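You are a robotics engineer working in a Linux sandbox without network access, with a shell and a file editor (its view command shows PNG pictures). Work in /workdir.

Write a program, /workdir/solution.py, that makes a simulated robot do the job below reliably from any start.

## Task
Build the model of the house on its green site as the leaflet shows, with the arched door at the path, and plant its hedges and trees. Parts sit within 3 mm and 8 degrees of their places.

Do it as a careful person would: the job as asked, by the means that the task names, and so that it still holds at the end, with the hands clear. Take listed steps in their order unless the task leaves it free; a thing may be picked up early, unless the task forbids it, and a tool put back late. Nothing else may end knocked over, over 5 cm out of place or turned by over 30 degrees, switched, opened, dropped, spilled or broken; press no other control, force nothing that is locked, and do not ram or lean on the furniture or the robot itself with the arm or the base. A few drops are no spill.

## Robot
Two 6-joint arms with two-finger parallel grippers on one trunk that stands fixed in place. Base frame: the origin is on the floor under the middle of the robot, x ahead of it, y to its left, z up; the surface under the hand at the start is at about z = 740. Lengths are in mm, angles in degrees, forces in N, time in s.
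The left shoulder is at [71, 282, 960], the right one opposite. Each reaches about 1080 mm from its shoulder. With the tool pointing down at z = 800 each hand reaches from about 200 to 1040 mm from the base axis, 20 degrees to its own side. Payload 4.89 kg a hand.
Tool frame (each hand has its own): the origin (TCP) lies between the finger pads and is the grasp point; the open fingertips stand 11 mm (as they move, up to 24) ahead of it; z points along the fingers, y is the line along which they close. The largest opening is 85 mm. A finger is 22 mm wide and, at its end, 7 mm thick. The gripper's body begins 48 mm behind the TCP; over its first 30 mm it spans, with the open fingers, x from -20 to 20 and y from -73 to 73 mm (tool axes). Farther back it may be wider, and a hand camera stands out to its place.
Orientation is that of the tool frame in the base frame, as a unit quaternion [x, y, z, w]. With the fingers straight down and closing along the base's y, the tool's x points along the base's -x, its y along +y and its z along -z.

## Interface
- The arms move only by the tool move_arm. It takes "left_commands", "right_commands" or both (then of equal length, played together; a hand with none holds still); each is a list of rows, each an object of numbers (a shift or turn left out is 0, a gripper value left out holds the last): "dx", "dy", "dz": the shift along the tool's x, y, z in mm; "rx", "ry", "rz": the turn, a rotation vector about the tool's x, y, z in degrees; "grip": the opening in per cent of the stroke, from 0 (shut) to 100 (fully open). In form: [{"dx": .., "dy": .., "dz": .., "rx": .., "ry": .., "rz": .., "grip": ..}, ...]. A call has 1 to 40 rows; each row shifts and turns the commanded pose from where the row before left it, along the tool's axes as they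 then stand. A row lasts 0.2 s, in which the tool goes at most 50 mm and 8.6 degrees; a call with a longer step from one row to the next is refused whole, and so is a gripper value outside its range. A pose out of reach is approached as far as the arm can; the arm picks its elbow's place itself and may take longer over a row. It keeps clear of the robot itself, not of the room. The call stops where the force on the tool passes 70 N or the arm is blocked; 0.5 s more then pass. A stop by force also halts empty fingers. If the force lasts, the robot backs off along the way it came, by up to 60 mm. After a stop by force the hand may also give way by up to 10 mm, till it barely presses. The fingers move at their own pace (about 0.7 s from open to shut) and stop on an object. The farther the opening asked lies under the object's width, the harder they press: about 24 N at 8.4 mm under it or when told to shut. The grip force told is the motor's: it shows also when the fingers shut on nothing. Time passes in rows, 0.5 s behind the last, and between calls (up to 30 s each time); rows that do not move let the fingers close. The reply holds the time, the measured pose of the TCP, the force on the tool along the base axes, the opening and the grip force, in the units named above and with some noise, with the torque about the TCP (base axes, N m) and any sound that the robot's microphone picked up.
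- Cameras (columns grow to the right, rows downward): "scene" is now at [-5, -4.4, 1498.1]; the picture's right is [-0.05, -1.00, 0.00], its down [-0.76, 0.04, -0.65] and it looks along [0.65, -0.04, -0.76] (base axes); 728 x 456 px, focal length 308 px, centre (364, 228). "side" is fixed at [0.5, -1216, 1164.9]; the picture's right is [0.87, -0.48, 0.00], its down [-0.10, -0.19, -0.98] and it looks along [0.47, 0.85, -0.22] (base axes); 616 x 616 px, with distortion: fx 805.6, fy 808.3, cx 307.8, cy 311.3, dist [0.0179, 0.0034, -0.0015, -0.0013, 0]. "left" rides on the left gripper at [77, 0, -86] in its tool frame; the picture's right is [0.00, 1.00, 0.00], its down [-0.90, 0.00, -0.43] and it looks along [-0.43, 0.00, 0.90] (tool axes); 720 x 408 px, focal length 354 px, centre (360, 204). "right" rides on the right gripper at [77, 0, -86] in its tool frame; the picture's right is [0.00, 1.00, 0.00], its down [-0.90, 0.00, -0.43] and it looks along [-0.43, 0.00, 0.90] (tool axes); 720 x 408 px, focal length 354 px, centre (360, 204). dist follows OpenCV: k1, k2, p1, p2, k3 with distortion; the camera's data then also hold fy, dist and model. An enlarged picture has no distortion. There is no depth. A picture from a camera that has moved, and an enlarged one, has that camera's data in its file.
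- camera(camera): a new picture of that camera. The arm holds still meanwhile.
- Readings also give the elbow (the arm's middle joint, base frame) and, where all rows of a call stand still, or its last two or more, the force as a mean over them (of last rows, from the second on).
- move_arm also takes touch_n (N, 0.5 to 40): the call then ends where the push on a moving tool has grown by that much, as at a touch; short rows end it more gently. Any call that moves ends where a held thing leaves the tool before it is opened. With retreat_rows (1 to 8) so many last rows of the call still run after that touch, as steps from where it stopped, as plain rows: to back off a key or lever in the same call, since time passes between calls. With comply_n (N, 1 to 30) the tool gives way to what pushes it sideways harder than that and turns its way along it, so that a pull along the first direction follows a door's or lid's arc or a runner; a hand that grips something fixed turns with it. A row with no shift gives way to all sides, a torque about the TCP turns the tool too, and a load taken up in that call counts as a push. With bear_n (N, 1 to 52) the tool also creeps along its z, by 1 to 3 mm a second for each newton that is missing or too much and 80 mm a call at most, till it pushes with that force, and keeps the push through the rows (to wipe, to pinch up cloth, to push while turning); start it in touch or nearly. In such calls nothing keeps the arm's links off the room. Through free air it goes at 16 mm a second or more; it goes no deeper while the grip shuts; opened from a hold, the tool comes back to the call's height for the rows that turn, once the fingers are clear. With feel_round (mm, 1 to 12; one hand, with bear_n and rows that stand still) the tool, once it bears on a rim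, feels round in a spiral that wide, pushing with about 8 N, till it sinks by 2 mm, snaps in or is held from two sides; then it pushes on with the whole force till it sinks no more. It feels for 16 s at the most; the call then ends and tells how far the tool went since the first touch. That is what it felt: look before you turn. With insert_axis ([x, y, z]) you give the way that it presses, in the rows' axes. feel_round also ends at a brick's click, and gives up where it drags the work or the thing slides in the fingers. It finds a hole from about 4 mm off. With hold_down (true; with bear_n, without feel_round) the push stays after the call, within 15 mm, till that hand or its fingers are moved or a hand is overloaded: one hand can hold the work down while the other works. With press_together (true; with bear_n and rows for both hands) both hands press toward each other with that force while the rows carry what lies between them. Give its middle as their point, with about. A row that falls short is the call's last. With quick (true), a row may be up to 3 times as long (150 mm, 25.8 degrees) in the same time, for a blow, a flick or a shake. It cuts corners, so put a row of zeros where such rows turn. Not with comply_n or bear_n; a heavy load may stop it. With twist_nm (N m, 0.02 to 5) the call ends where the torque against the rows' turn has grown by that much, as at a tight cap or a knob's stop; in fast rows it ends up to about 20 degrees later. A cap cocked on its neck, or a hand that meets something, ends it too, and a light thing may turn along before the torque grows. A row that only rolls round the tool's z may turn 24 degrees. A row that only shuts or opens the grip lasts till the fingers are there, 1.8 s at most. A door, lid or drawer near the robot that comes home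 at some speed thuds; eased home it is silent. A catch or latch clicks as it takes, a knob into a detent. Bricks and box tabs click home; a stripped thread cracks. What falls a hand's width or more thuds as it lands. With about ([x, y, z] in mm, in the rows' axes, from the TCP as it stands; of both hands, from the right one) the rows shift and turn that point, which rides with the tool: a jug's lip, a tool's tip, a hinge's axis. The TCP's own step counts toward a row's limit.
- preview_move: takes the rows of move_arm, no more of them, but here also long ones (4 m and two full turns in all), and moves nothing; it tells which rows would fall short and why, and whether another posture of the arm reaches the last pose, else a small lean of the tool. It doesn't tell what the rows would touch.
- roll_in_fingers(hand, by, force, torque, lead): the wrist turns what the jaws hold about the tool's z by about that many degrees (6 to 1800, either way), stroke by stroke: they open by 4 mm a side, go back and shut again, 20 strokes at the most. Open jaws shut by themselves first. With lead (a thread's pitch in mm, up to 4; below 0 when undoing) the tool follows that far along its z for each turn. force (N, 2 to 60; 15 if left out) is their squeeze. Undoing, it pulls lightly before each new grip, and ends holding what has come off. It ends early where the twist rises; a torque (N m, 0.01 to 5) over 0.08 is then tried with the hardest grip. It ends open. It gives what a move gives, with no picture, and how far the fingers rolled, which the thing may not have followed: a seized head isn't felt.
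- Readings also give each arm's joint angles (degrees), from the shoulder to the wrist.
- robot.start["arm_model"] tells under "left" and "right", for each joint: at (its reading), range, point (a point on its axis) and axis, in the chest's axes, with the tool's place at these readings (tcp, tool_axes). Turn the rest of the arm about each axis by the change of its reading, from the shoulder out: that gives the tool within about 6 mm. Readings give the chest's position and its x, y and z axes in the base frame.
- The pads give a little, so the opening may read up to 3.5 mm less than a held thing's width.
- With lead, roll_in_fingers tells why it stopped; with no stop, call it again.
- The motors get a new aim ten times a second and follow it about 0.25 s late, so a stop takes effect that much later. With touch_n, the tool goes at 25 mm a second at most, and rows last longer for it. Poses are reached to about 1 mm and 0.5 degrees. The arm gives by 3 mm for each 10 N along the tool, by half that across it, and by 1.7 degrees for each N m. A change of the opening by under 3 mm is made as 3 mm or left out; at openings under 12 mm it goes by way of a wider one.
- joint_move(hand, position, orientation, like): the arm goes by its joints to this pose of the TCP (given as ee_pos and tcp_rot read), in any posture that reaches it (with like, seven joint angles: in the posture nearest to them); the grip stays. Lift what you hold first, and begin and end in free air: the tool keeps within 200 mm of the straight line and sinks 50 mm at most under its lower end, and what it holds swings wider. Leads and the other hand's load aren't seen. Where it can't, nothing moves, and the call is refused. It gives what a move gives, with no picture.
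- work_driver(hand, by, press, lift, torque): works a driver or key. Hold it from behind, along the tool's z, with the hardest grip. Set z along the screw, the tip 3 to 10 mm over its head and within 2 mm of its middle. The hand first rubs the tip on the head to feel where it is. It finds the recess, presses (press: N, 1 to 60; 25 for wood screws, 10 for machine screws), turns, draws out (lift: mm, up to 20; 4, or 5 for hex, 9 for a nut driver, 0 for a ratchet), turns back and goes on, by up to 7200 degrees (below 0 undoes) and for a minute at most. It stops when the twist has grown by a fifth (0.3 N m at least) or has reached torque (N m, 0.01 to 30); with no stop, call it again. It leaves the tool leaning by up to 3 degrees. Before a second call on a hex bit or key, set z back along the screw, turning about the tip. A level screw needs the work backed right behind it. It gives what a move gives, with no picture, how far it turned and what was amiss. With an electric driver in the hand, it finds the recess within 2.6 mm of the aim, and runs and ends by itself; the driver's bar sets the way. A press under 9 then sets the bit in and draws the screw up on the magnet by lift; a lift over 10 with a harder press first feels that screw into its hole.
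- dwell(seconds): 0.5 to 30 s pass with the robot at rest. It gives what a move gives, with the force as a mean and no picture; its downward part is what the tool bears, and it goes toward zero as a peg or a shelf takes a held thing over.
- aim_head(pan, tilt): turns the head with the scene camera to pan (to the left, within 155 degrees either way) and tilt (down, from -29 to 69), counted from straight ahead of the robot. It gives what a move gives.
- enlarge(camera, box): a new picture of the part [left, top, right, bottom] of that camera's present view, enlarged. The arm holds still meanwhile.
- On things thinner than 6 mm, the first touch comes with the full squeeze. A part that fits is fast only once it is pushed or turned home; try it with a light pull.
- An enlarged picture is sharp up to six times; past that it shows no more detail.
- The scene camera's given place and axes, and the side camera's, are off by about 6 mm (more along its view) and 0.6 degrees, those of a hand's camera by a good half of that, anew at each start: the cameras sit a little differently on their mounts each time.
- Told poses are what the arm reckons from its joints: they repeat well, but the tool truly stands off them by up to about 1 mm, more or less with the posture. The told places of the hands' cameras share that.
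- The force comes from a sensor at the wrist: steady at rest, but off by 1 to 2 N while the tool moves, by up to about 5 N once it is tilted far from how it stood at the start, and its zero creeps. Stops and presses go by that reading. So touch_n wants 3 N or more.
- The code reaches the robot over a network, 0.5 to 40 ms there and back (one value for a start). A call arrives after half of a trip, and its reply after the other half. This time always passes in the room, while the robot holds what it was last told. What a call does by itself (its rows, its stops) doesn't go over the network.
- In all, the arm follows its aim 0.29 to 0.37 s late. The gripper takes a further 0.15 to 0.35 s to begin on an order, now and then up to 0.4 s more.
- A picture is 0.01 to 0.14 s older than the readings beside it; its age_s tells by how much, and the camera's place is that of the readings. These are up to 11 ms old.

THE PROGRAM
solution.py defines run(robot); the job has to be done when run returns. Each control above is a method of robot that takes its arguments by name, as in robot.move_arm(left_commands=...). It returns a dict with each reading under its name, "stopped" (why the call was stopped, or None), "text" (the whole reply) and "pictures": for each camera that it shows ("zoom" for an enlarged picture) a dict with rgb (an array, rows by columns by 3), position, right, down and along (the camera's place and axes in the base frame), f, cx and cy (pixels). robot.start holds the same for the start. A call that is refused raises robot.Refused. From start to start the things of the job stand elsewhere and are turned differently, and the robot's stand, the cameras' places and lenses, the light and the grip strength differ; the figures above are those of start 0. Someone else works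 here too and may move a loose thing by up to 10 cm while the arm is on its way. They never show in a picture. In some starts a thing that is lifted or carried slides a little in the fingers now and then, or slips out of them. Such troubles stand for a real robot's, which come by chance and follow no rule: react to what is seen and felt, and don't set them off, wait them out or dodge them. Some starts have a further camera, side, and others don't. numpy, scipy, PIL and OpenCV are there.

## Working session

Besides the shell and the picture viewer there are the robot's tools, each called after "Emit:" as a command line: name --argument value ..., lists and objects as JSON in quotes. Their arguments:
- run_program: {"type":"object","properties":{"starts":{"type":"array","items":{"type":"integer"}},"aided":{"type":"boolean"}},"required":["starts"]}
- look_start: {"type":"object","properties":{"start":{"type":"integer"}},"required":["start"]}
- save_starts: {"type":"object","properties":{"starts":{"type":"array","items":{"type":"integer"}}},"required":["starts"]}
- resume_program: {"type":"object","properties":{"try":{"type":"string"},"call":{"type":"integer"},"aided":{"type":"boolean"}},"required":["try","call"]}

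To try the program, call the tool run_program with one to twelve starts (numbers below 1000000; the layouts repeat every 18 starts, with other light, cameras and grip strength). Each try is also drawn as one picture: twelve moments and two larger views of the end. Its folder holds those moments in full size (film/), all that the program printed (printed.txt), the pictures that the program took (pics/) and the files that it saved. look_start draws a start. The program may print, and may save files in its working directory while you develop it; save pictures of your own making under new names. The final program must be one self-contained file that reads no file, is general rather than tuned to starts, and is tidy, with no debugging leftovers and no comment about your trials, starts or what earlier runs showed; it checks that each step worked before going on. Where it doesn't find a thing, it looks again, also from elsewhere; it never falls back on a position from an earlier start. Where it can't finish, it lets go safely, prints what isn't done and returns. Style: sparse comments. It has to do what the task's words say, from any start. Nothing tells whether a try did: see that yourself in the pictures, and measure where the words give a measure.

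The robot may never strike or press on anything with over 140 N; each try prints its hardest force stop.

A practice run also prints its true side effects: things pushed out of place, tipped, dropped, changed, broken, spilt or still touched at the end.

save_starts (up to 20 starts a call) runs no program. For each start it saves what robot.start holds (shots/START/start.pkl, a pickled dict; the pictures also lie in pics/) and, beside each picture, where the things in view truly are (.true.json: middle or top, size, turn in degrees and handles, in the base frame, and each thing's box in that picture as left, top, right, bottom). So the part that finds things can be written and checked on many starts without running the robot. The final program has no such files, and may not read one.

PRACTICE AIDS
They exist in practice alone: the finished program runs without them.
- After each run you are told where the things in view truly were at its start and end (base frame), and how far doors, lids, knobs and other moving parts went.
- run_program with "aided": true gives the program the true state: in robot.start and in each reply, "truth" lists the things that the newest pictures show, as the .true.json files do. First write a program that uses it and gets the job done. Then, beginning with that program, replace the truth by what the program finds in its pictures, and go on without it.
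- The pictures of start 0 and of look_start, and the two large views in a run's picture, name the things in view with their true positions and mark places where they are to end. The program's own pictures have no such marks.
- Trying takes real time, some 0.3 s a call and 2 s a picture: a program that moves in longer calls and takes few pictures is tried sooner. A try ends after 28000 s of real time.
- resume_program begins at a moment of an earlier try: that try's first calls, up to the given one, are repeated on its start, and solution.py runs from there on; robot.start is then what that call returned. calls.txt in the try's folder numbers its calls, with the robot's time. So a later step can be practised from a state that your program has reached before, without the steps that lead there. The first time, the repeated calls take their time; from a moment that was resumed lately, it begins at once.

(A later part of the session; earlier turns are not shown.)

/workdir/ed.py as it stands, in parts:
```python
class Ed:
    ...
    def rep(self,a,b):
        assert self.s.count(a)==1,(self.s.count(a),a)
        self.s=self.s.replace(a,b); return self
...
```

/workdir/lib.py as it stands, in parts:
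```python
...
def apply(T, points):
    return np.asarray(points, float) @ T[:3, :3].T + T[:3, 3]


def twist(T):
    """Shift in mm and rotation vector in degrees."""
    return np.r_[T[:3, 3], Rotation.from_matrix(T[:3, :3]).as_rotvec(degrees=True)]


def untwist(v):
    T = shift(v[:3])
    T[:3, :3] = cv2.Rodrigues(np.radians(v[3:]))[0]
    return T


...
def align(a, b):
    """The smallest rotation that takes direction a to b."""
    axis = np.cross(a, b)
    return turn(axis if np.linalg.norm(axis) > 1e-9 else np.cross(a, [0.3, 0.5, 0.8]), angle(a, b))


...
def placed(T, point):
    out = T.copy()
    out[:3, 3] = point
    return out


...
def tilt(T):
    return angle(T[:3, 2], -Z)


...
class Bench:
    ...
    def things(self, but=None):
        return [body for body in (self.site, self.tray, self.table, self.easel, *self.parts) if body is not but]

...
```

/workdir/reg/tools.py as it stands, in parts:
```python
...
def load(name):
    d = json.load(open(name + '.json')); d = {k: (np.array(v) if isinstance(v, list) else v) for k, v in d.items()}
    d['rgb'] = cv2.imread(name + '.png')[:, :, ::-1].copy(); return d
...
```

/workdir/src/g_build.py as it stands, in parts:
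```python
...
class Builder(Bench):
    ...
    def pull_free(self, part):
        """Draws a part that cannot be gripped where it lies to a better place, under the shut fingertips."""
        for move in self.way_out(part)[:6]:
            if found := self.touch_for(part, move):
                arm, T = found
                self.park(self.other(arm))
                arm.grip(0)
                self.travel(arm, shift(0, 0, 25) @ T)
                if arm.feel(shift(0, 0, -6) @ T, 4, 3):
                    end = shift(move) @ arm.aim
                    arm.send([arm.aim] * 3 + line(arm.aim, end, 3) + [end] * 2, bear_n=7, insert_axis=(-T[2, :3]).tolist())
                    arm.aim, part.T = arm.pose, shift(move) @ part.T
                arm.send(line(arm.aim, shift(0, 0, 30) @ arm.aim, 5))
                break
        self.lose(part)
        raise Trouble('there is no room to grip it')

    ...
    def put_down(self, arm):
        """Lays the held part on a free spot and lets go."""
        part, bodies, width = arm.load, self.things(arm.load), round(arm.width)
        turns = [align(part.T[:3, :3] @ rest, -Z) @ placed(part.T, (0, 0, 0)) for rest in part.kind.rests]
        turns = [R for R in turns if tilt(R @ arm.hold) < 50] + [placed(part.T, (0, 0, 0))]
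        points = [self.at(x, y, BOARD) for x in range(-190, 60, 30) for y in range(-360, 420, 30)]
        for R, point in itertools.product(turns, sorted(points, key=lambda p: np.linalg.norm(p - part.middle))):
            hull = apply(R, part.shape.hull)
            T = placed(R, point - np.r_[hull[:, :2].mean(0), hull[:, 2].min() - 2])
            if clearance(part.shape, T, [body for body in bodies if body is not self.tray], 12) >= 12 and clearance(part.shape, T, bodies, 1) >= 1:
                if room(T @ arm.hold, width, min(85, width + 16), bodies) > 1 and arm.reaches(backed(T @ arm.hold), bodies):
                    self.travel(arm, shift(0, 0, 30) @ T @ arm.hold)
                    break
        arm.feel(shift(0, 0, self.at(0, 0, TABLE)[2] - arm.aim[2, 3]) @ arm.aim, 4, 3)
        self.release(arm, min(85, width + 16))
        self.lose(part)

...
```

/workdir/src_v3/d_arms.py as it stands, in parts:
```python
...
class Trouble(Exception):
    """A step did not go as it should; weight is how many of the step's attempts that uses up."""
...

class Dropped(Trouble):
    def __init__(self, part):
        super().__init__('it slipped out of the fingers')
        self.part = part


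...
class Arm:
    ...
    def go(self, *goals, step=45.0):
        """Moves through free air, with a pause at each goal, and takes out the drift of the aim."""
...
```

```bash
cd /workdir && cp src_v3/b_parts.py src/b_parts.py && python3 - <<'E'
from ed import Ed
with Ed('src/g_build.py') as e:
    e.rep('''        """Lays the held part on a free spot and lets go."""
        part, bodies, width = arm.load, self.things(arm.load), round(arm.width)
        turns = [align(part.T[:3, :3] @ rest, -Z) @ placed(part.T, (0, 0, 0)) for rest in part.kind.rests]
        turns = [R for R in turns if tilt(R @ arm.hold) < 50] + [placed(part.T, (0, 0, 0))]
''','''        """Lays the held part on a free spot, turned toward a way in which it rests as far as the hand allows, and lets go."""
        part, bodies, width, held = arm.load, self.things(arm.load), round(arm.width), placed(arm.load.T, (0, 0, 0))
        swings = [min((twist(align(apply(held @ S, rest), -Z)) for S in part.kind.alike), key=np.linalg.norm) for rest in part.kind.rests]
        choices = sorted(itertools.product((1, 0.8, 0.6, 0.4), swings), key=lambda pair: (1 - pair[0]) * np.linalg.norm(pair[1]))
        turns = [untwist(share * swing) @ held for share, swing in choices]
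        turns = [R for R in turns if tilt(R @ arm.hold) < 52][:3] + [held]
''')
    e.rep("raise Trouble('there is no room to grip it')","raise HemmedIn('there is no room to grip it')")
with Ed('src/d_arms.py') as e:
    e.rep('''class Dropped(Trouble):''','''class HemmedIn(Trouble):
    weight = 0.4


class Dropped(Trouble):''')
E
./build.sh; echo /workdir/runs/034_start506/o/926_step.pkl > resume.txt; sleep 240; cat h0.txt h1.txt | wc -l; grep -h -v "\[([0-3], " h0.txt h1.txt; pgrep -f hreg
```

```text
123
025 21 255 column was 89 range 15 35s -> [(11, 90)]
031 505 96 partition was 17 range 132 75s -> [(124, 83)]
031 506 387 long slatted wall was 9 range 90 15s -> [(89, 0)]
031 506 778 round tree was 76 range 1 9s -> []
031 506 822 round tree was 76 range 1 9s -> []
028 12989 83 staircase was miss range 428 208s -> []
028 12989 99 staircase was miss range 660 204s -> []
029 18001 326 column was miss range 277 28s -> []
029 18001 341 column was miss range 516 28s -> []
029 18001 356 column was miss range 279 52s -> []
029 18001 372 column was miss range 483 39s -> []
029 54004 190 stone wall was miss range 288 121s -> []
029 54004 206 stone wall was miss range 508 126s -> []
029 54004 221 stone wall was miss range 739 104s -> []
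026 29 430 short slatted wall was miss range 66 58s -> [(110, 1)]
027_start34 556 ERR IndexError('list index out of range')
031 501 454 long slatted wall was 1 range 10 14s -> [(13, 1)]
031 506 443 long slatted wall was 12 range 7 15s -> [(5, 0)]
031 506 767 round tree was 76 range 1 9s -> []
028 12989 91 staircase was miss range 206 208s -> []
029 18001 318 column was miss range 206 39s -> [(7, 89)]
029 18001 334 column was miss range 448 27s -> []
029 18001 364 column was miss range 333 31s -> []
029 18001 379 column was miss range 546 28s -> []
029 54004 166 stone wall was miss range 222 98s -> []
029 54004 214 stone wall was miss range 286 113s -> []
029 54004 228 stone wall was miss range 246 105s -> []
```

Emit:
resume_program --try "034_start506" --call 926 --aided true

```text
start 506: the program ran to its end; ended at 2430 s after 82 calls; force stops 0; side effects: none; picture: runs/035_start506/film.png
truly, at the start (base frame, mm): arched wall middle [763.0, 142.0, 788.0], turned -90.0 degrees; stone wall middle [720.0, 142.0, 788.0], turned -90.0 degrees; long slatted wall middle [677.0, 142.0, 782.0], turned -90.0 degrees; long slatted wall middle [634.0, 142.0, 782.0], turned -90.0 degrees; short white wall middle [763.0, 284.0, 788.0], turned -90.0 degrees; tall glazed wall middle [720.0, 284.0, 788.0], turned -90.0 degrees; short slatted wall middle [677.0, 284.0, 782.0], turned -90.0 degrees; low glazed wall middle [634.0, 284.0, 782.0], turned -90.0 degrees; partition middle [591.0, 284.0, 784.0], turned -90.0 degrees; staircase middle [511.0, 135.0, 779.0], turned -13.0 degrees; porch column middle [515.0, 306.0, 790.0], turned -90.0 degrees; porch column middle [515.0, 254.0, 790.0], turned -90.0 degrees; canopy floor middle [703.0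, -372.0, 777.0], turned -90.0 degrees; flat roof middle [518.0, -392.0, 768.0], turned -176.0 degrees; chimney middle [587.0, 211.0, 774.0], turned 40.0 degrees; hedge middle [471.0, -31.0, 764.0], turned 95.0 degrees
truly, at the end (base frame, mm): arched wall middle [649.0, -100.0, 799.0], turned -90.0 degrees; stone wall middle [751.0, -100.0, 799.0], turned 90.0 degrees; long slatted wall middle [648.0, -101.0, 862.0], turned 90.0 degrees; long slatted wall middle [751.0, -101.0, 862.0], turned -90.0 degrees; short white wall middle [699.0, -33.0, 799.0], turned 0.0 degrees; tall glazed wall middle [700.0, -167.0, 799.0], turned 0.0 degrees; short slatted wall middle [700.0, -34.0, 862.0], turned 0.0 degrees; low glazed wall middle [700.0, -168.0, 862.0], turned 0.0 degrees; porch column middle [616.0, -40.0, 797.0], turned -90.0 degrees; porch column middle [616.0, -160.0, 797.0], turned -90.0 degrees; canopy floor middle [681.0, -101.0, 852.0], turned -90.0 degrees; flat roof middle [700.0, -100.0, 900.0], turned -90.0 degrees; chimney middle [728.0, -54.0, 913.0], turned 90.0 degrees; hedge middle [471.0, -31.0, 764.0], turned 95.0 degrees; hedge middle [507.0, -230.0, 764.0], turned 99.0 degrees; round tree middle [735.0, 12.0, 799.0], turned 46.0 degrees
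round tree: it sits badly in the fingers
round tree: it sits badly in the fingers
Traceback (most recent call last):
  File "solution.py", line 2492, in run
    B = restore(name, Tap(robot)); B.assemble()
                                   ~~~~~~~~~~^^
  File "solution.py", line 2308, in assemble
    self.carry_out(todo[0])
    ~~~~~~~~~~~~~~^^^^^^^^^
  File "solution.py", line 2457, in co
    if os.path.exists('/workdir/stop.txt') and number >= int(open('/workdir/stop.txt').read()): log('DONE', number); raise SystemError
                                                                                                                     ^^^^^^^^^^^^^^^^^
SystemError

211s real, cpu 121, 1008 calls, placed 18
```

```bash
cd /workdir; ls; cat build.sh; wc -l src/*.py; ls runs | tail -10
```

```text
__pycache__
build.sh
cal7.pkl
cal7b.pkl
col.py
colours.pkl
colours2.pkl
dev.py
dimfit.py
ed.py
end.py
ev.py
exp_base.py
explore_base.py
fit2.py
fit3.py
fit3h.py
fit_site.py
h0.txt
h1.txt
hreg.py
hset.pkl
hset.py
leaf.py
lean.py
lg.sh
lib.py
lib_old.py
m1.py
m2.py
m3.py
m4.py
ov.py
pics
reg
resume.txt
runs
shots
snap.py
solution.py
src
src_v1
src_v2
src_v3
start0
stop.txt
t.py
t10.py
t11.py
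t12.py
t13.py
t14.py
t15.py
t16.py
t17.py
t18.py
t19.py
t2.py
t20.py
t21.py
t22.py
t23.py
t24.py
t25.py
t26.py
t27.py
t28.py
t3.py
t4.py
t5.py
t6.py
t7.py
t8.py
t9.py
tl.py
tools.py
v
x_collect.py
x_debug.py
#!/bin/bash
# build.sh: debug build; build.sh final: the plain program
cd /workdir; cat src/[a-z]_*.py snap.py > lib.py
if [ "$1" = final ]; then cat src/[a-z]_*.py > solution.py; else cat lib.py x_debug.py > solution.py; fi
python3 -m py_compile solution.py
   594 src/a_core.py
   154 src/b_models.py
    98 src/b_parts.py
   287 src/c_find.py
   209 src/d_arms.py
   166 src/e_plan.py
   342 src/f_bench.py
   483 src/g_build.py
  2333 total
031_start503
031_start504
031_start505
031_start506
031_start507
031_start508
032_start502
033_start502
034_start506
035_start506
```

```bash
cd /workdir; cat src/a_core.py
```

```text
"""Builds the house model: finds each part by fitting its 3D shape to pictures, then sets it in by sight and touch."""
import copy
import itertools
from collections import Counter, namedtuple
from contextlib import suppress
from functools import cached_property, lru_cache

import cv2
import numpy as np
from scipy.spatial import ConvexHull, cKDTree
from scipy.spatial.transform import Rotation

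X, Y, Z = np.eye(3)


# ---------------------------------------------------------------- poses

def unit(v):
    v = np.asarray(v, float)
    return v / np.maximum(np.linalg.norm(v, axis=-1, keepdims=True), 1e-12)


def shift(*v):
    T = np.eye(4)
    T[:3, 3] = v[0] if len(v) == 1 else v
    return T


def turn(axis, degrees):
    T = np.eye(4)
    T[:3, :3] = cv2.Rodrigues(unit(axis) * np.radians(degrees))[0]
    return T


def inv(T):
    out = np.eye(4)
    out[:3, :3] = T[:3, :3].T
    out[:3, 3] = -T[:3, :3].T @ T[:3, 3]
    return out


def apply(T, points):
    return np.asarray(points, float) @ T[:3, :3].T + T[:3, 3]


def twist(T):
    """Shift in mm and rotation vector in degrees."""
    return np.r_[T[:3, 3], Rotation.from_matrix(T[:3, :3]).as_rotvec(degrees=True)]


def untwist(v):
    T = shift(v[:3])
    T[:3, :3] = cv2.Rodrigues(np.radians(v[3:]))[0]
    return T


def adjoint(T):
    """Takes a twist in T's own frame to the frame that T is given in."""
    R = T[:3, :3]
    return np.block([[R, np.cross(np.eye(3), np.radians(T[:3, 3])) @ R], [0 * R, R]])


def gap(A, B):
    v = twist(inv(A) @ B)
    return np.linalg.norm(v[:3]), np.linalg.norm(v[3:])


def angle(a, b):
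    return np.degrees(np.arccos(np.clip(unit(a) @ unit(b), -1, 1)))


def align(a, b):
    """The smallest rotation that takes direction a to b."""
    axis = np.cross(a, b)
    return turn(axis if np.linalg.norm(axis) > 1e-9 else np.cross(a, [0.3, 0.5, 0.8]), angle(a, b))


def heading(v):
    return np.degrees(np.arctan2(v[1], v[0]))


def placed(T, point):
    out = T.copy()
    out[:3, 3] = point
    return out


class Frame:
    """A pose that a fit may adjust, given relative to its parent; a fit draws it toward its anchor."""

    def __init__(self, T=None, parent=None):
        self.T = np.eye(4) if T is None else T.copy()
        self.parent = parent
        self.anchor = None

    @property
    def world(self):
        return self.T if self.parent is None else self.parent.world @ self.T

    def chain(self):
        return [self] + (self.parent.chain() if self.parent else [])


# ---------------------------------------------------------------- shapes

FAINT = 0.5


def hull_planes(points):
    return np.unique(ConvexHull(points).equations.round(5), axis=0)


def corners(x, y, z):
    return np.array(list(itertools.product(x, y, z)), float)


def span(middle, size):
    return middle - size / 2, middle + size / 2


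class Shape:
    """Convex solids that hide things, edge points to fit, and coloured surface points."""

    def __init__(self, colour=None):
        self.colour = colour
        self.solids = []
        self.edges = np.zeros((0, 14))  # point, direction, two face normals, sharpness (0: seen only as an outline), number
        self.skin = np.zeros((0, 6))  # point, normal
        self.paint = np.zeros(0, 'U8')

    def solid(self, points):
        points = np.asarray(points, float)
        middle = (points.min(0) + points.max(0)) / 2
        self.solids.append((hull_planes(points), middle, np.linalg.norm(points - middle, axis=1).max(), points))
        return self

    def edge(self, a, b, n1, n2=None, sharp=1.0, trim=1.0, joined=False):
        a, b = np.asarray(a, float), np.asarray(b, float)
        length = np.linalg.norm(b - a)
        trim = min(trim, length / 3)
        count = max(1, int(round(length - 2 * trim)))
        at = (trim + (np.arange(count) + 0.5) * (length - 2 * trim) / count) / length
        number = self.edges[-1, 13] + (not joined) if len(self.edges) else 0
        rest = np.r_[unit(b - a), unit(n1), unit(n1 if n2 is None else n2), sharp, number]
        self.edges = np.vstack([self.edges, np.c_[a + at[:, None] * (b - a), np.tile(rest, (count, 1))]])
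        return self

    def outline(self, points, normal, closed=True):
        points = list(points)
        for a, b in zip(points, points[1:] + points[:1] * closed):
            self.edge(a, b, normal)
        return self

    def rect(self, x, y, z):
        return self.outline([(x[0], y[0], z), (x[1], y[0], z), (x[1], y[1], z), (x[0], y[1], z)], Z)

    def ring(self, x, y, z, r, first=(0, 1), second=(0, 1), sharp=True):
        """A circle about z between two faces, each given by the outward and upward parts of its normal."""
        for k in range(24):
            a, b, m = (np.array([np.cos(t), np.sin(t), 0]) for t in (np.array([0, 1, 0.5]) + k) * np.pi / 12)
            normals = [m * out + Z * up for out, up in (first, second)]
            self.edge((x, y, z) + a * r * 1.005, (x, y, z) + b * r * 1.005, *normals, sharp, 0, k > 0)
        return self

    def dots(self, points, normals, colour):
        points = np.reshape(points, (-1, 3))
        if colour:
            self.skin = np.vstack([self.skin, np.c_[points, np.broadcast_to(normals, points.shape)]])
            self.paint = np.r_[self.paint, [colour] * len(points)]
        return self

    def patch(self, x, y, z, normal, colour):
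        def spread(lo, hi):
            count = int(np.clip((hi - lo) // 6, 1, 7))
            return lo + (np.arange(count) + 0.5) * (hi - lo) / count
        return self.dots(corners(spread(*x), spread(*y), spread(*z)), normal, colour)

    def box(self, x, y, z, colour=None, foot=True):
        limits = np.array([x, y, z], float)
        self.solid(corners(x, y, z))
        for k in range(3):
            i, j = (k + 1) % 3, (k + 2) % 3
            for si, sj in itertools.product((0, 1), repeat=2):
                a = limits[:, 0].copy()
                a[i], a[j] = limits[i, si], limits[j, sj]
                b = a.copy()
                b[k] = limits[k, 1]
                if foot or b[2] > limits[2, 0]:
                    self.edge(a, b, np.eye(3)[i] * (2 * si - 1), np.eye(3)[j] * (2 * sj - 1))
            for side in (0, 1):
                face = limits.copy()
                face[k] = limits[k, side]
                self.patch(*face, np.eye(3)[k] * (2 * side - 1), colour)
        return self

    def lathe(self, profile, colour=None, rims=(True, True)):
        """A convex body of revolution about z from (z, radius) pairs."""
        t = np.arange(36) * np.pi / 18
        out = np.c_[np.cos(t), np.sin(t), 0 * t]
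        self.solid([d * r + Z * z for z, r in profile for d in out[::3]])
        for (z0, r0), (z1, r1) in zip(profile, profile[1:]):
            normals = unit((out + np.roll(out, 1, 0)) / 2 * (z1 - z0) + Z * (r0 - r1))
            for k, d in enumerate(out):
                self.edge(d * r0 + Z * z0, d * r1 + Z * z1, normals[k], normals[(k + 1) % 36], False, 0.6, k > 0)
            count = max(1, int((z1 - z0) // 8))
            for f in (np.arange(count) + 0.5) / count:
                self.dots(out[::4] * (r0 + f * (r1 - r0)) + Z * (z0 + f * (z1 - z0)), normals[::4], colour)
        for (z0, r0), (z1, r1), (z2, r2) in zip(profile, profile[1:], profile[2:]):
            self.ring(0, 0, z1, r1, (z1 - z0, r0 - r1), (z2 - z1, r1 - r2), False)
        for wanted, (z, r), up in zip(rims, (profile[0], profile[-1]), (-1, 1)):
            if wanted:
                self.ring(0, 0, z, r, (0, up), (1, 0)).dots((0, 0, z), up * Z, colour)
        return self

    @cached_property
    def hull(self):
        return np.vstack([solid[3] for solid in self.solids])

    @cached_property
    def bounds(self):
        return np.array([self.hull.min(0), self.hull.max(0)])

    @cached_property
    def middle(self):
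        return self.bounds.mean(0)

    @cached_property
    def radius(self):
        return np.linalg.norm(self.hull - self.middle, axis=1).max()

    @cached_property
    def cloud(self):
        """Points along the edges of the solids, and their middles."""
        out = []
        for _, _, radius, points in self.solids:
            for i, j in {tuple(sorted(p)) for face in ConvexHull(points).simplices for p in itertools.combinations(face, 2)}:
                count = int(np.linalg.norm(points[i] - points[j]) / max(4, radius / 12)) + 2
                out.append(np.linspace(points[i], points[j], count))
            out.append([points.mean(0)])
        out = np.vstack(out)
        return out[np.unique((out / 2).round(), axis=0, return_index=True)[1]]

    @cached_property
    def core(self):
        """Points spread evenly through the solids."""
        points = np.random.default_rng(0).uniform(*self.bounds, (3000, 3))
        return points[self.holds(points)][:500]

    def holds(self, points):
        return np.any([(points @ planes[:, :3].T + planes[:, 3]).max(1) < 0 for planes, *_ in self.solids], 0)

    def distance(self, points, limit):
        """The least distance of the points from the solids, negative inside; limit at the most."""
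        points = points[(np.abs(points - self.middle) < self.bounds[1] - self.middle + max(limit, 0)).all(1)]
        for planes, middle, radius, _ in self.solids if len(points) else ():
            to = points - middle
            near = points[np.einsum('ij,ij->i', to, to) < (radius + max(limit, 0)) ** 2]
            if len(near):
                limit = min(limit, (near @ planes[:, :3].T + planes[:, 3]).max(1).min())
        return limit


class Body(Frame):
    def __init__(self, shape, T=None, parent=None):
        super().__init__(T, parent)
        self.shape = shape

    @property
    def middle(self):
        return apply(self.world, self.shape.middle)


def clearance(shape, T, bodies, limit=10.0):
    """The least gap between a shape at T and the bodies; limit at the most."""
    for body in bodies:
        other, to_other = body.shape, inv(body.world) @ T
        hull, (low, high) = apply(to_other, shape.hull), other.bounds
        if max((hull.min(0) - high).max(), (low - hull.max(0)).max()) < max(limit, 0):
            limit = other.distance(apply(to_other, shape.cloud), limit)
            limit = shape.distance(apply(inv(to_other), other.cloud), limit)
    return limit


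def overlap(a, b):
    """The share of the smaller of two bodies that lies inside the other."""
    if np.linalg.norm(a.middle - b.middle) > a.shape.radius + b.shape.radius:
        return 0.0
    return max(q.shape.holds(apply(inv(q.world) @ p.world, p.shape.core)).mean() for p, q in ((a, b), (b, a)))


def hidden(points, eye, bodies, skip=0.7):
    """Which of the points are hidden from the eye by the bodies, other than the camera's own housing."""
    out = np.zeros(len(points), bool)
    ways = eye - points
    far = np.linalg.norm(ways, axis=1)
    ways = ways / far[:, None]
    for body in bodies:
        W = body.world
        p, d, lens = apply(inv(W), points), ways @ W[:3, :3], np.r_[apply(inv(W), eye), 1]
        for planes, middle, radius, _ in body.shape.solids:
            to = middle - p
            along = (to * d).sum(1)
            near = np.flatnonzero(((to * to).sum(1) - along ** 2 < radius ** 2) & (along > -radius) & ~out)
            if len(near) and (planes @ lens).max() > 10:
                height = p[near] @ planes[:, :3].T + planes[:, 3] + 0.15
                rate = d[near] @ planes[:, :3].T
                t = -height / np.where(np.abs(rate) < 1e-9, 1e-9, rate)
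                enter = np.maximum(np.where(rate <= -1e-9, t, -np.inf).max(1), skip)
                leave = np.minimum(np.where(rate > -1e-9, t, np.inf).min(1), far[near])
                out[near[leave > enter]] = True
    return out


# ---------------------------------------------------------------- pictures

# Log red and log blue over green, and log brightness, all against white: in the shade, in the light, and their spreads.
PAINTS = {
    'lawn': ((-0.12, -0.8, -0.9), (-0.28, -0.75, -0.2), (0.14, 0.22)),
    'white': ((0.3, -0.22, -1.1), (0, 0.04, -0.1), (0.12, 0.14)),
    'stone': ((0.53, -0.2, -1.9), (0.1, 0, -0.7), (0.12, 0.14)),
    'rust': ((1.05, -0.35, -1.9), (0.65, -0.8, -0.5), (0.19, 0.24)),
    'blue': ((0.03, 0.26, -1.6), (-0.41, 0.42, -0.3), (0.2, 0.18)),
    'tan': ((0.35, -0.47, -1.1), (0.14, -0.3, -0.2), (0.13, 0.17)),
    'oak': ((0.48, -0.52, -1.3), (0.22, -0.48, -0.2), (0.15, 0.21)),
    'brick': ((1.27, -0.13, -1.9), (1.14, -0.4, -0.4), (0.28, 0.23)),
    'leaf': ((-0.02, -0.5, -2.6), (-0.35, -0.65, -1), (0.19, 0.26)),
    'crown': ((-0.12, -0.85, -2.2), (-0.56, -0.9, -0.7), (0.18, 0.25)),
    'slate': ((0.54, -0.03, -2.5), (0.17, 0.08, -1.15), (0.11, 0.11)),
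    'bark': ((0.7, -0.1, -2.9), (0.65, -0.3, -1.5), (0.3, 0.3)),
    'dark': ((0.3, 0, -4), (0.3, 0, -1.8), (0.6, 0.6)),
}


def facing(normals):
    """Which of eight directions each normal in a picture is nearest to."""
    return np.round(np.arctan2(normals[:, 1], normals[:, 0]) * 8 / np.pi).astype(int) % 8


class Mount(Frame):
    """How a camera truly sits, and what white looks like to it."""

    def __init__(self, T=None):
        super().__init__(T)
        self.anchor = np.eye(4)
        self.white = np.array([0.06, -0.13])


class View:
    """One picture; its camera is the told pose, then a slack of its own, then the mount's correction."""

    def __init__(self, picture, mount, covers=(), play=(0.3, 0.03)):
        told = shift(picture['position'])
        told[:3, :3] = Rotation.from_matrix(np.c_[picture['right'], picture['down'], picture['along']]).as_matrix()
        self.slack = Frame(told)
        self.slack.anchor = told
        self.play = np.repeat(play, 3)
        self.mount = mount
        self.f, self.centre = float(picture['f']), np.array([picture['cx'], picture['cy']], float)
        self.rgb = np.ascontiguousarray(np.asarray(picture['rgb'])[:, :, :3])
        self.covers = list(covers)
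        self.cache = {}

    @property
    def size(self):
        return np.array(self.rgb.shape[1::-1])

    @property
    def world(self):
        return self.slack.T @ self.mount.T

    @property
    def eye(self):
        return self.world[:3, 3]

    def project(self, points):
        q = apply(inv(self.world), points)
        return self.centre + self.f * q[..., :2] / np.maximum(q[..., 2:], 1.0)

    def inside(self, uv, margin=2):
        return ((uv > margin) & (uv < self.size - margin)).all(-1)

    def rays(self, uv):
        q = (np.asarray(uv, float) - self.centre) / self.f
        return np.concatenate([q, np.ones_like(q[..., :1])], -1) @ self.world[:3, :3].T

    def ground(self, uv, z):
        rays = self.rays(uv)
        return self.eye + rays * (z - self.eye[2]) / np.minimum(rays[..., 2:], -1e-6)

    def cached(self, key, make):
        if key not in self.cache:
            self.cache[key] = make()
        return self.cache[key]

    @property
    def smooth(self):
        return self.cached('smooth', lambda: cv2.GaussianBlur(self.rgb.astype(np.float32), (0, 0), 0.7))

    @property
    def grain(self):
        def measure():
            step = (self.smooth[:, 2:] - self.smooth[:, :-2])[::3, ::3] / 2
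            return max(0.4, float(np.median(np.linalg.norm(step, axis=-1))))
        return self.cached('grain', measure)

    @property
    def tones(self):
        def measure():
            r, g, b = np.log(self.smooth + 4).transpose(2, 0, 1)
            light = np.maximum(r, np.maximum(g, b))
            return np.dstack([r - g, b - g, light - np.percentile(light[::4, ::4], 90)])
        return self.cached('tones', measure)

    def likeness(self, paint):
        """How much each pixel looks like the paint, from 0 to 255."""
        def measure():
            shade, light, spreads = map(np.array, PAINTS[paint])
            bright = self.tones[..., 2]
            lit = np.clip((bright - shade[2]) / (light[2] - shade[2]), 0, 1)[..., None]
            off = (self.tones[..., :2] - self.mount.white - shade[:2] - lit * (light - shade)[:2]) / spreads
            misfit = (off ** 2).sum(-1) + ((bright - np.clip(bright, shade[2] - 0.35, light[2] + 0.65)) / 0.2) ** 2
            return np.round(255 / (1 + (misfit / 2) ** 2)).astype(np.uint8)
        return self.cached((paint, *self.mount.white), measure)

    @property
    def ridges(self):
        """For eight directions: how clear an edge facing that way lies within a pixel, from 0 to 255."""
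        def measure():
            gx, gy = (cv2.Sobel(self.smooth, -1, *d, scale=1 / 8) for d in ((1, 0), (0, 1)))
            xx, yy, xy = (cv2.GaussianBlur(a.sum(-1), (0, 0), 0.7) for a in (gx * gx, gy * gy, gx * gy))
            way = np.arctan2(2 * xy, xx - yy) / 2
            strength = np.hypot(2 * xy, xx - yy) ** 0.5
            clear = np.clip((strength - 1.3 * self.grain) / (1.5 * self.grain + 0.025 * self.smooth.max(-1)), 0, 1)
            layers = (np.round(255 * clear * np.cos(way - k * np.pi / 8) ** 8).astype(np.uint8) for k in range(8))
            return np.stack([cv2.dilate(layer, np.ones((3, 3))) for layer in layers])
        return self.cached('ridges', measure)

    def edge_at(self, uv, normals):
        u, v = np.moveaxis(np.clip(uv, 0, self.size - 1).astype(int), -1, 0)
        return self.ridges[facing(normals), v, u] / 255

    def paint_at(self, uv, paint):
        return self.sample(self.likeness(paint), uv) / 255

    def scale(self, point):
        """Pixels to the millimetre at a point."""
        return self.f / max(1.0, (point - self.eye) @ self.world[:3, 2])

    def shrunk(self, by):
        steps = int(round(2 * np.log2(max(by, 1))))

        def make():
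            small, factor = copy.copy(self), 2 ** (-steps / 2)
            small.rgb = cv2.resize(self.rgb, None, fx=factor, fy=factor, interpolation=cv2.INTER_AREA)
            small.f, small.centre, small.cache = self.f * factor, self.centre * factor, {'grain': max(0.5, self.grain * 0.8)}
            return small
        return self.cached(steps, make) if steps else self

    def near(self, point, scale):
        """The picture with no more than so many pixels to the millimetre at a point."""
        return self.shrunk(self.scale(point) / scale)

    def without(self, bodies):
        """The picture with the edges of known bodies faded out."""
        known, view = np.zeros_like(self.ridges), copy.copy(self)
        for body in bodies:
            _, uv, normals, _ = self.outline(body, bodies, 1.5, 0, FAINT)
            u, v = uv.astype(int).T
            for aside in (-1, 0, 1):
                known[(facing(normals) + aside) % 8, v, u] = 1
        known = np.stack([cv2.dilate(layer, np.ones((7, 7))) for layer in known])
        view.cache = dict(self.cache, ridges=np.where(known, self.ridges // 3, self.ridges))
        return view

    def shows(self, body):
        return self.inside(self.project(body.middle), -body.shape.radius * self.scale(body.middle) / 2)

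    def skin(self, body, others=()):
        """The body's visible coloured points in the picture, and their paints."""
        W = body.world
        points, normals = apply(W, body.shape.skin[:, :3]), body.shape.skin[:, 3:] @ W[:3, :3].T
        uv = self.project(points)
        keep = np.flatnonzero(self.inside(uv) & ((normals * unit(self.eye - points)).sum(1) > 0.2))
        keep = keep[~hidden(points[keep], self.eye, [body, *others, *self.covers], 2.5)]
        return uv[keep], body.shape.paint[keep]

    def sample(self, image, uv):
        flat = (uv.reshape(-1, 2) - 0.5).astype(np.float32)
        flat = np.pad(flat, ((0, -len(flat) % 1024), (0, 0))).reshape(-1, 1024, 2)
        got = cv2.remap(image, flat, None, cv2.INTER_LINEAR, borderMode=cv2.BORDER_REPLICATE)
        return got.reshape(-1, *image.shape[2:])[:uv.size // 2].reshape(uv.shape[:-1] + image.shape[2:])

    def outline(self, body, others=(), spacing=5.0, apart=2.5, sharp=1.0):
        """The body's visible edge points: in its own frame, in the picture, their normals there, and edge numbers."""
        W, e = body.world, body.shape.edges
        to_eye = apply(inv(W), self.eye) - e[:, :3]
        first, second = (to_eye * e[:, 6:9]).sum(1) > 0, (to_eye * e[:, 9:12]).sum(1) > 0
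        e = e[np.where(e[:, 12] >= sharp, first | second, first ^ second)]
        uv = self.project(apply(W, e[:, :3]))
        keep = self.inside(uv, 4)
        e, uv = e[keep], uv[keep]
        along = unit(self.project(apply(W, e[:, :3] + 0.1 * e[:, 3:6])) - uv)
        cell = np.floor(uv / min(spacing, 2.5)).astype(np.int64)
        keep = np.unique(e[:, 13].astype(np.int64) * 1000000 + cell[:, 0] * 1000 + cell[:, 1], return_index=True)[1]
        covers = [body] + [b for b in list(others) + self.covers if b is not body]
        keep = keep[~hidden(apply(W, e[keep, :3]), self.eye, covers)]
        e, uv, along = e[keep], uv[keep], along[keep]
        keep = np.ones(len(e), bool)
        if apart and len(e):
            i, j = cKDTree(uv).query_pairs(apart + 1.5, output_type='ndarray').T
            across = np.abs(along[i, 0] * (uv[j] - uv[i])[:, 1] - along[i, 1] * (uv[j] - uv[i])[:, 0])
            crowded = (e[i, 13] != e[j, 13]) & (np.abs((along[i] * along[j]).sum(1)) > 0.9) & (across > 0.6) & (across < apart)
            keep[i[crowded]] = keep[j[crowded]] = False
        e, uv, along = e[keep], uv[keep], along[keep]
        cell = np.floor(uv / spacing).astype(np.int64)
        keep = np.unique(e[:, 13].astype(np.int64) * 1000000 + cell[:, 0] * 1000 + cell[:, 1], return_index=True)[1]
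        return e[keep, :3], uv[keep], along[keep] @ [[0, 1], [-1, 0]], e[keep, 13]

    def steps(self, uv, normals, reach, count=3):
        """Offsets along the normals to the strongest colour steps near each point, and their strengths."""
        s = np.arange(-int(reach) - 2, int(reach) + 3)
        along = normals @ [[0, -1], [1, 0]]
        grid = uv[:, None, None] + s[:, None, None] * normals[:, None, None] + np.array([-1.8, -0.6, 0.6, 1.8])[:, None] * along[:, None, None]
        profile = self.sample(self.smooth, grid).mean(2)
        slope = np.linalg.norm(profile[:, 2:] - profile[:, :-2], axis=-1) / 2
        left, mid, right = slope[:, :-2], slope[:, 1:-1], slope[:, 2:]
        peak = np.where((mid >= left) & (mid > right) & (mid > 1.7 * self.grain), mid, 0)
        peak[peak < 0.15 * peak.max(1, keepdims=True)] = 0
        offset = s[2:-2] + 0.5 * (left - right) / np.minimum(left - 2 * mid + right, -1e-6)
        best = np.argsort(-peak, 1)[:, :count]
        strength = np.take_along_axis(peak, best, 1) / self.grain
        return np.where(strength > 0, np.take_along_axis(offset, best, 1), 1e3), strength


class Result:
    def __init__(self):
        self.seen = {}  # (view, body): points looked for, points found
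        self.spread = {}  # frame: covariance of its twist

    def share(self, body=None, view=None):
        rows = [n for (v, b), n in self.seen.items() if body in (None, b) and view in (None, v)]
        return sum(n[1] for n in rows) / max(1, sum(n[0] for n in rows))

    def found(self, body=None, view=None):
        return sum(n[1] for (v, b), n in self.seen.items() if body in (None, b) and view in (None, v))


def fit(pairs, free, others=(), reaches=(8, 4, 2.5), spacing=5.0):
    """Moves the free frames till the edges of each (view, body) pair lie on the picture's.

    free maps a frame to how far its twist may stray: six deviations, or a 6 x 6 information matrix.
    """
    frames = list(free)
    starts = [f.T.copy() if f.anchor is None else f.anchor for f in frames]
    stiffness = [np.diag(np.asarray(s, float) ** -2) if np.ndim(s) == 1 else s for s in free.values()]
    size = 6 * len(frames)
    H = np.eye(size)
    result = Result()
    for reach in reaches:
        marks = []
        for view, body in pairs:
            points, uv, normals, _ = view.outline(body, others, spacing)
            if len(points):
                marks.append((view, body, points, uv, normals) + view.steps(uv, normals, reach + 1))
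        for round_ in range(6):
            scale = max(0.7, reach * 0.6 * 0.75 ** round_)
            H, g = np.zeros((size, size)), np.zeros(size)
            for view, body, points, uv, normals, offsets, strength in marks:
                P, C = apply(body.world, points), view.world
                q = apply(inv(C), P)
                misses = ((view.project(P) - uv) * normals).sum(1)[:, None] - offsets
                like = np.minimum(strength / 6, 1) * (strength / np.maximum(strength[:, :1], 1e-6)) ** 0.3 / (1 + (misses / scale) ** 2) ** 2
                pick = like.argmax(1)[:, None]
                miss, weight = np.take_along_axis(misses, pick, 1)[:, 0], np.take_along_axis(like, pick, 1)[:, 0]
                pull = np.c_[normals, -(normals * q[:, :2]).sum(1) / q[:, 2]] * (view.f / q[:, 2:]) @ C[:3, :3].T
                J = np.zeros((len(P), size))
                links = [(f, f.world, 1) for f in body.chain()] + [(view.slack, view.slack.T, -1), (view.mount, C, -1)]
                for frame, W, sign in links:
                    if frame in free:
                        local = sign * pull @ W[:3, :3]
                        k = 6 * frames.index(frame)
                        J[:, k:k + 6] += np.c_[local, np.radians(np.cross(apply(inv(W), P), local))]
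                H += J.T @ (J * weight[:, None])
                g += J.T @ (weight * np.clip(miss, -50, 50))
                result.seen[view, body] = len(P), int((np.abs(misses).min(1) < 1.3).sum())
            for k, (frame, start, K) in enumerate(zip(frames, starts, stiffness)):
                H[6 * k:6 * k + 6, 6 * k:6 * k + 6] += K
                g[6 * k:6 * k + 6] += K @ twist(inv(start) @ frame.T)
            if frames:
                for frame, step in zip(frames, np.linalg.solve(H, -g).reshape(-1, 6)):
                    frame.T = frame.T @ untwist(step)
    covariance = np.linalg.inv(H) if frames else H
    result.spread = {f: covariance[6 * k:6 * k + 6, 6 * k:6 * k + 6] for k, f in enumerate(frames)}
    return result
```

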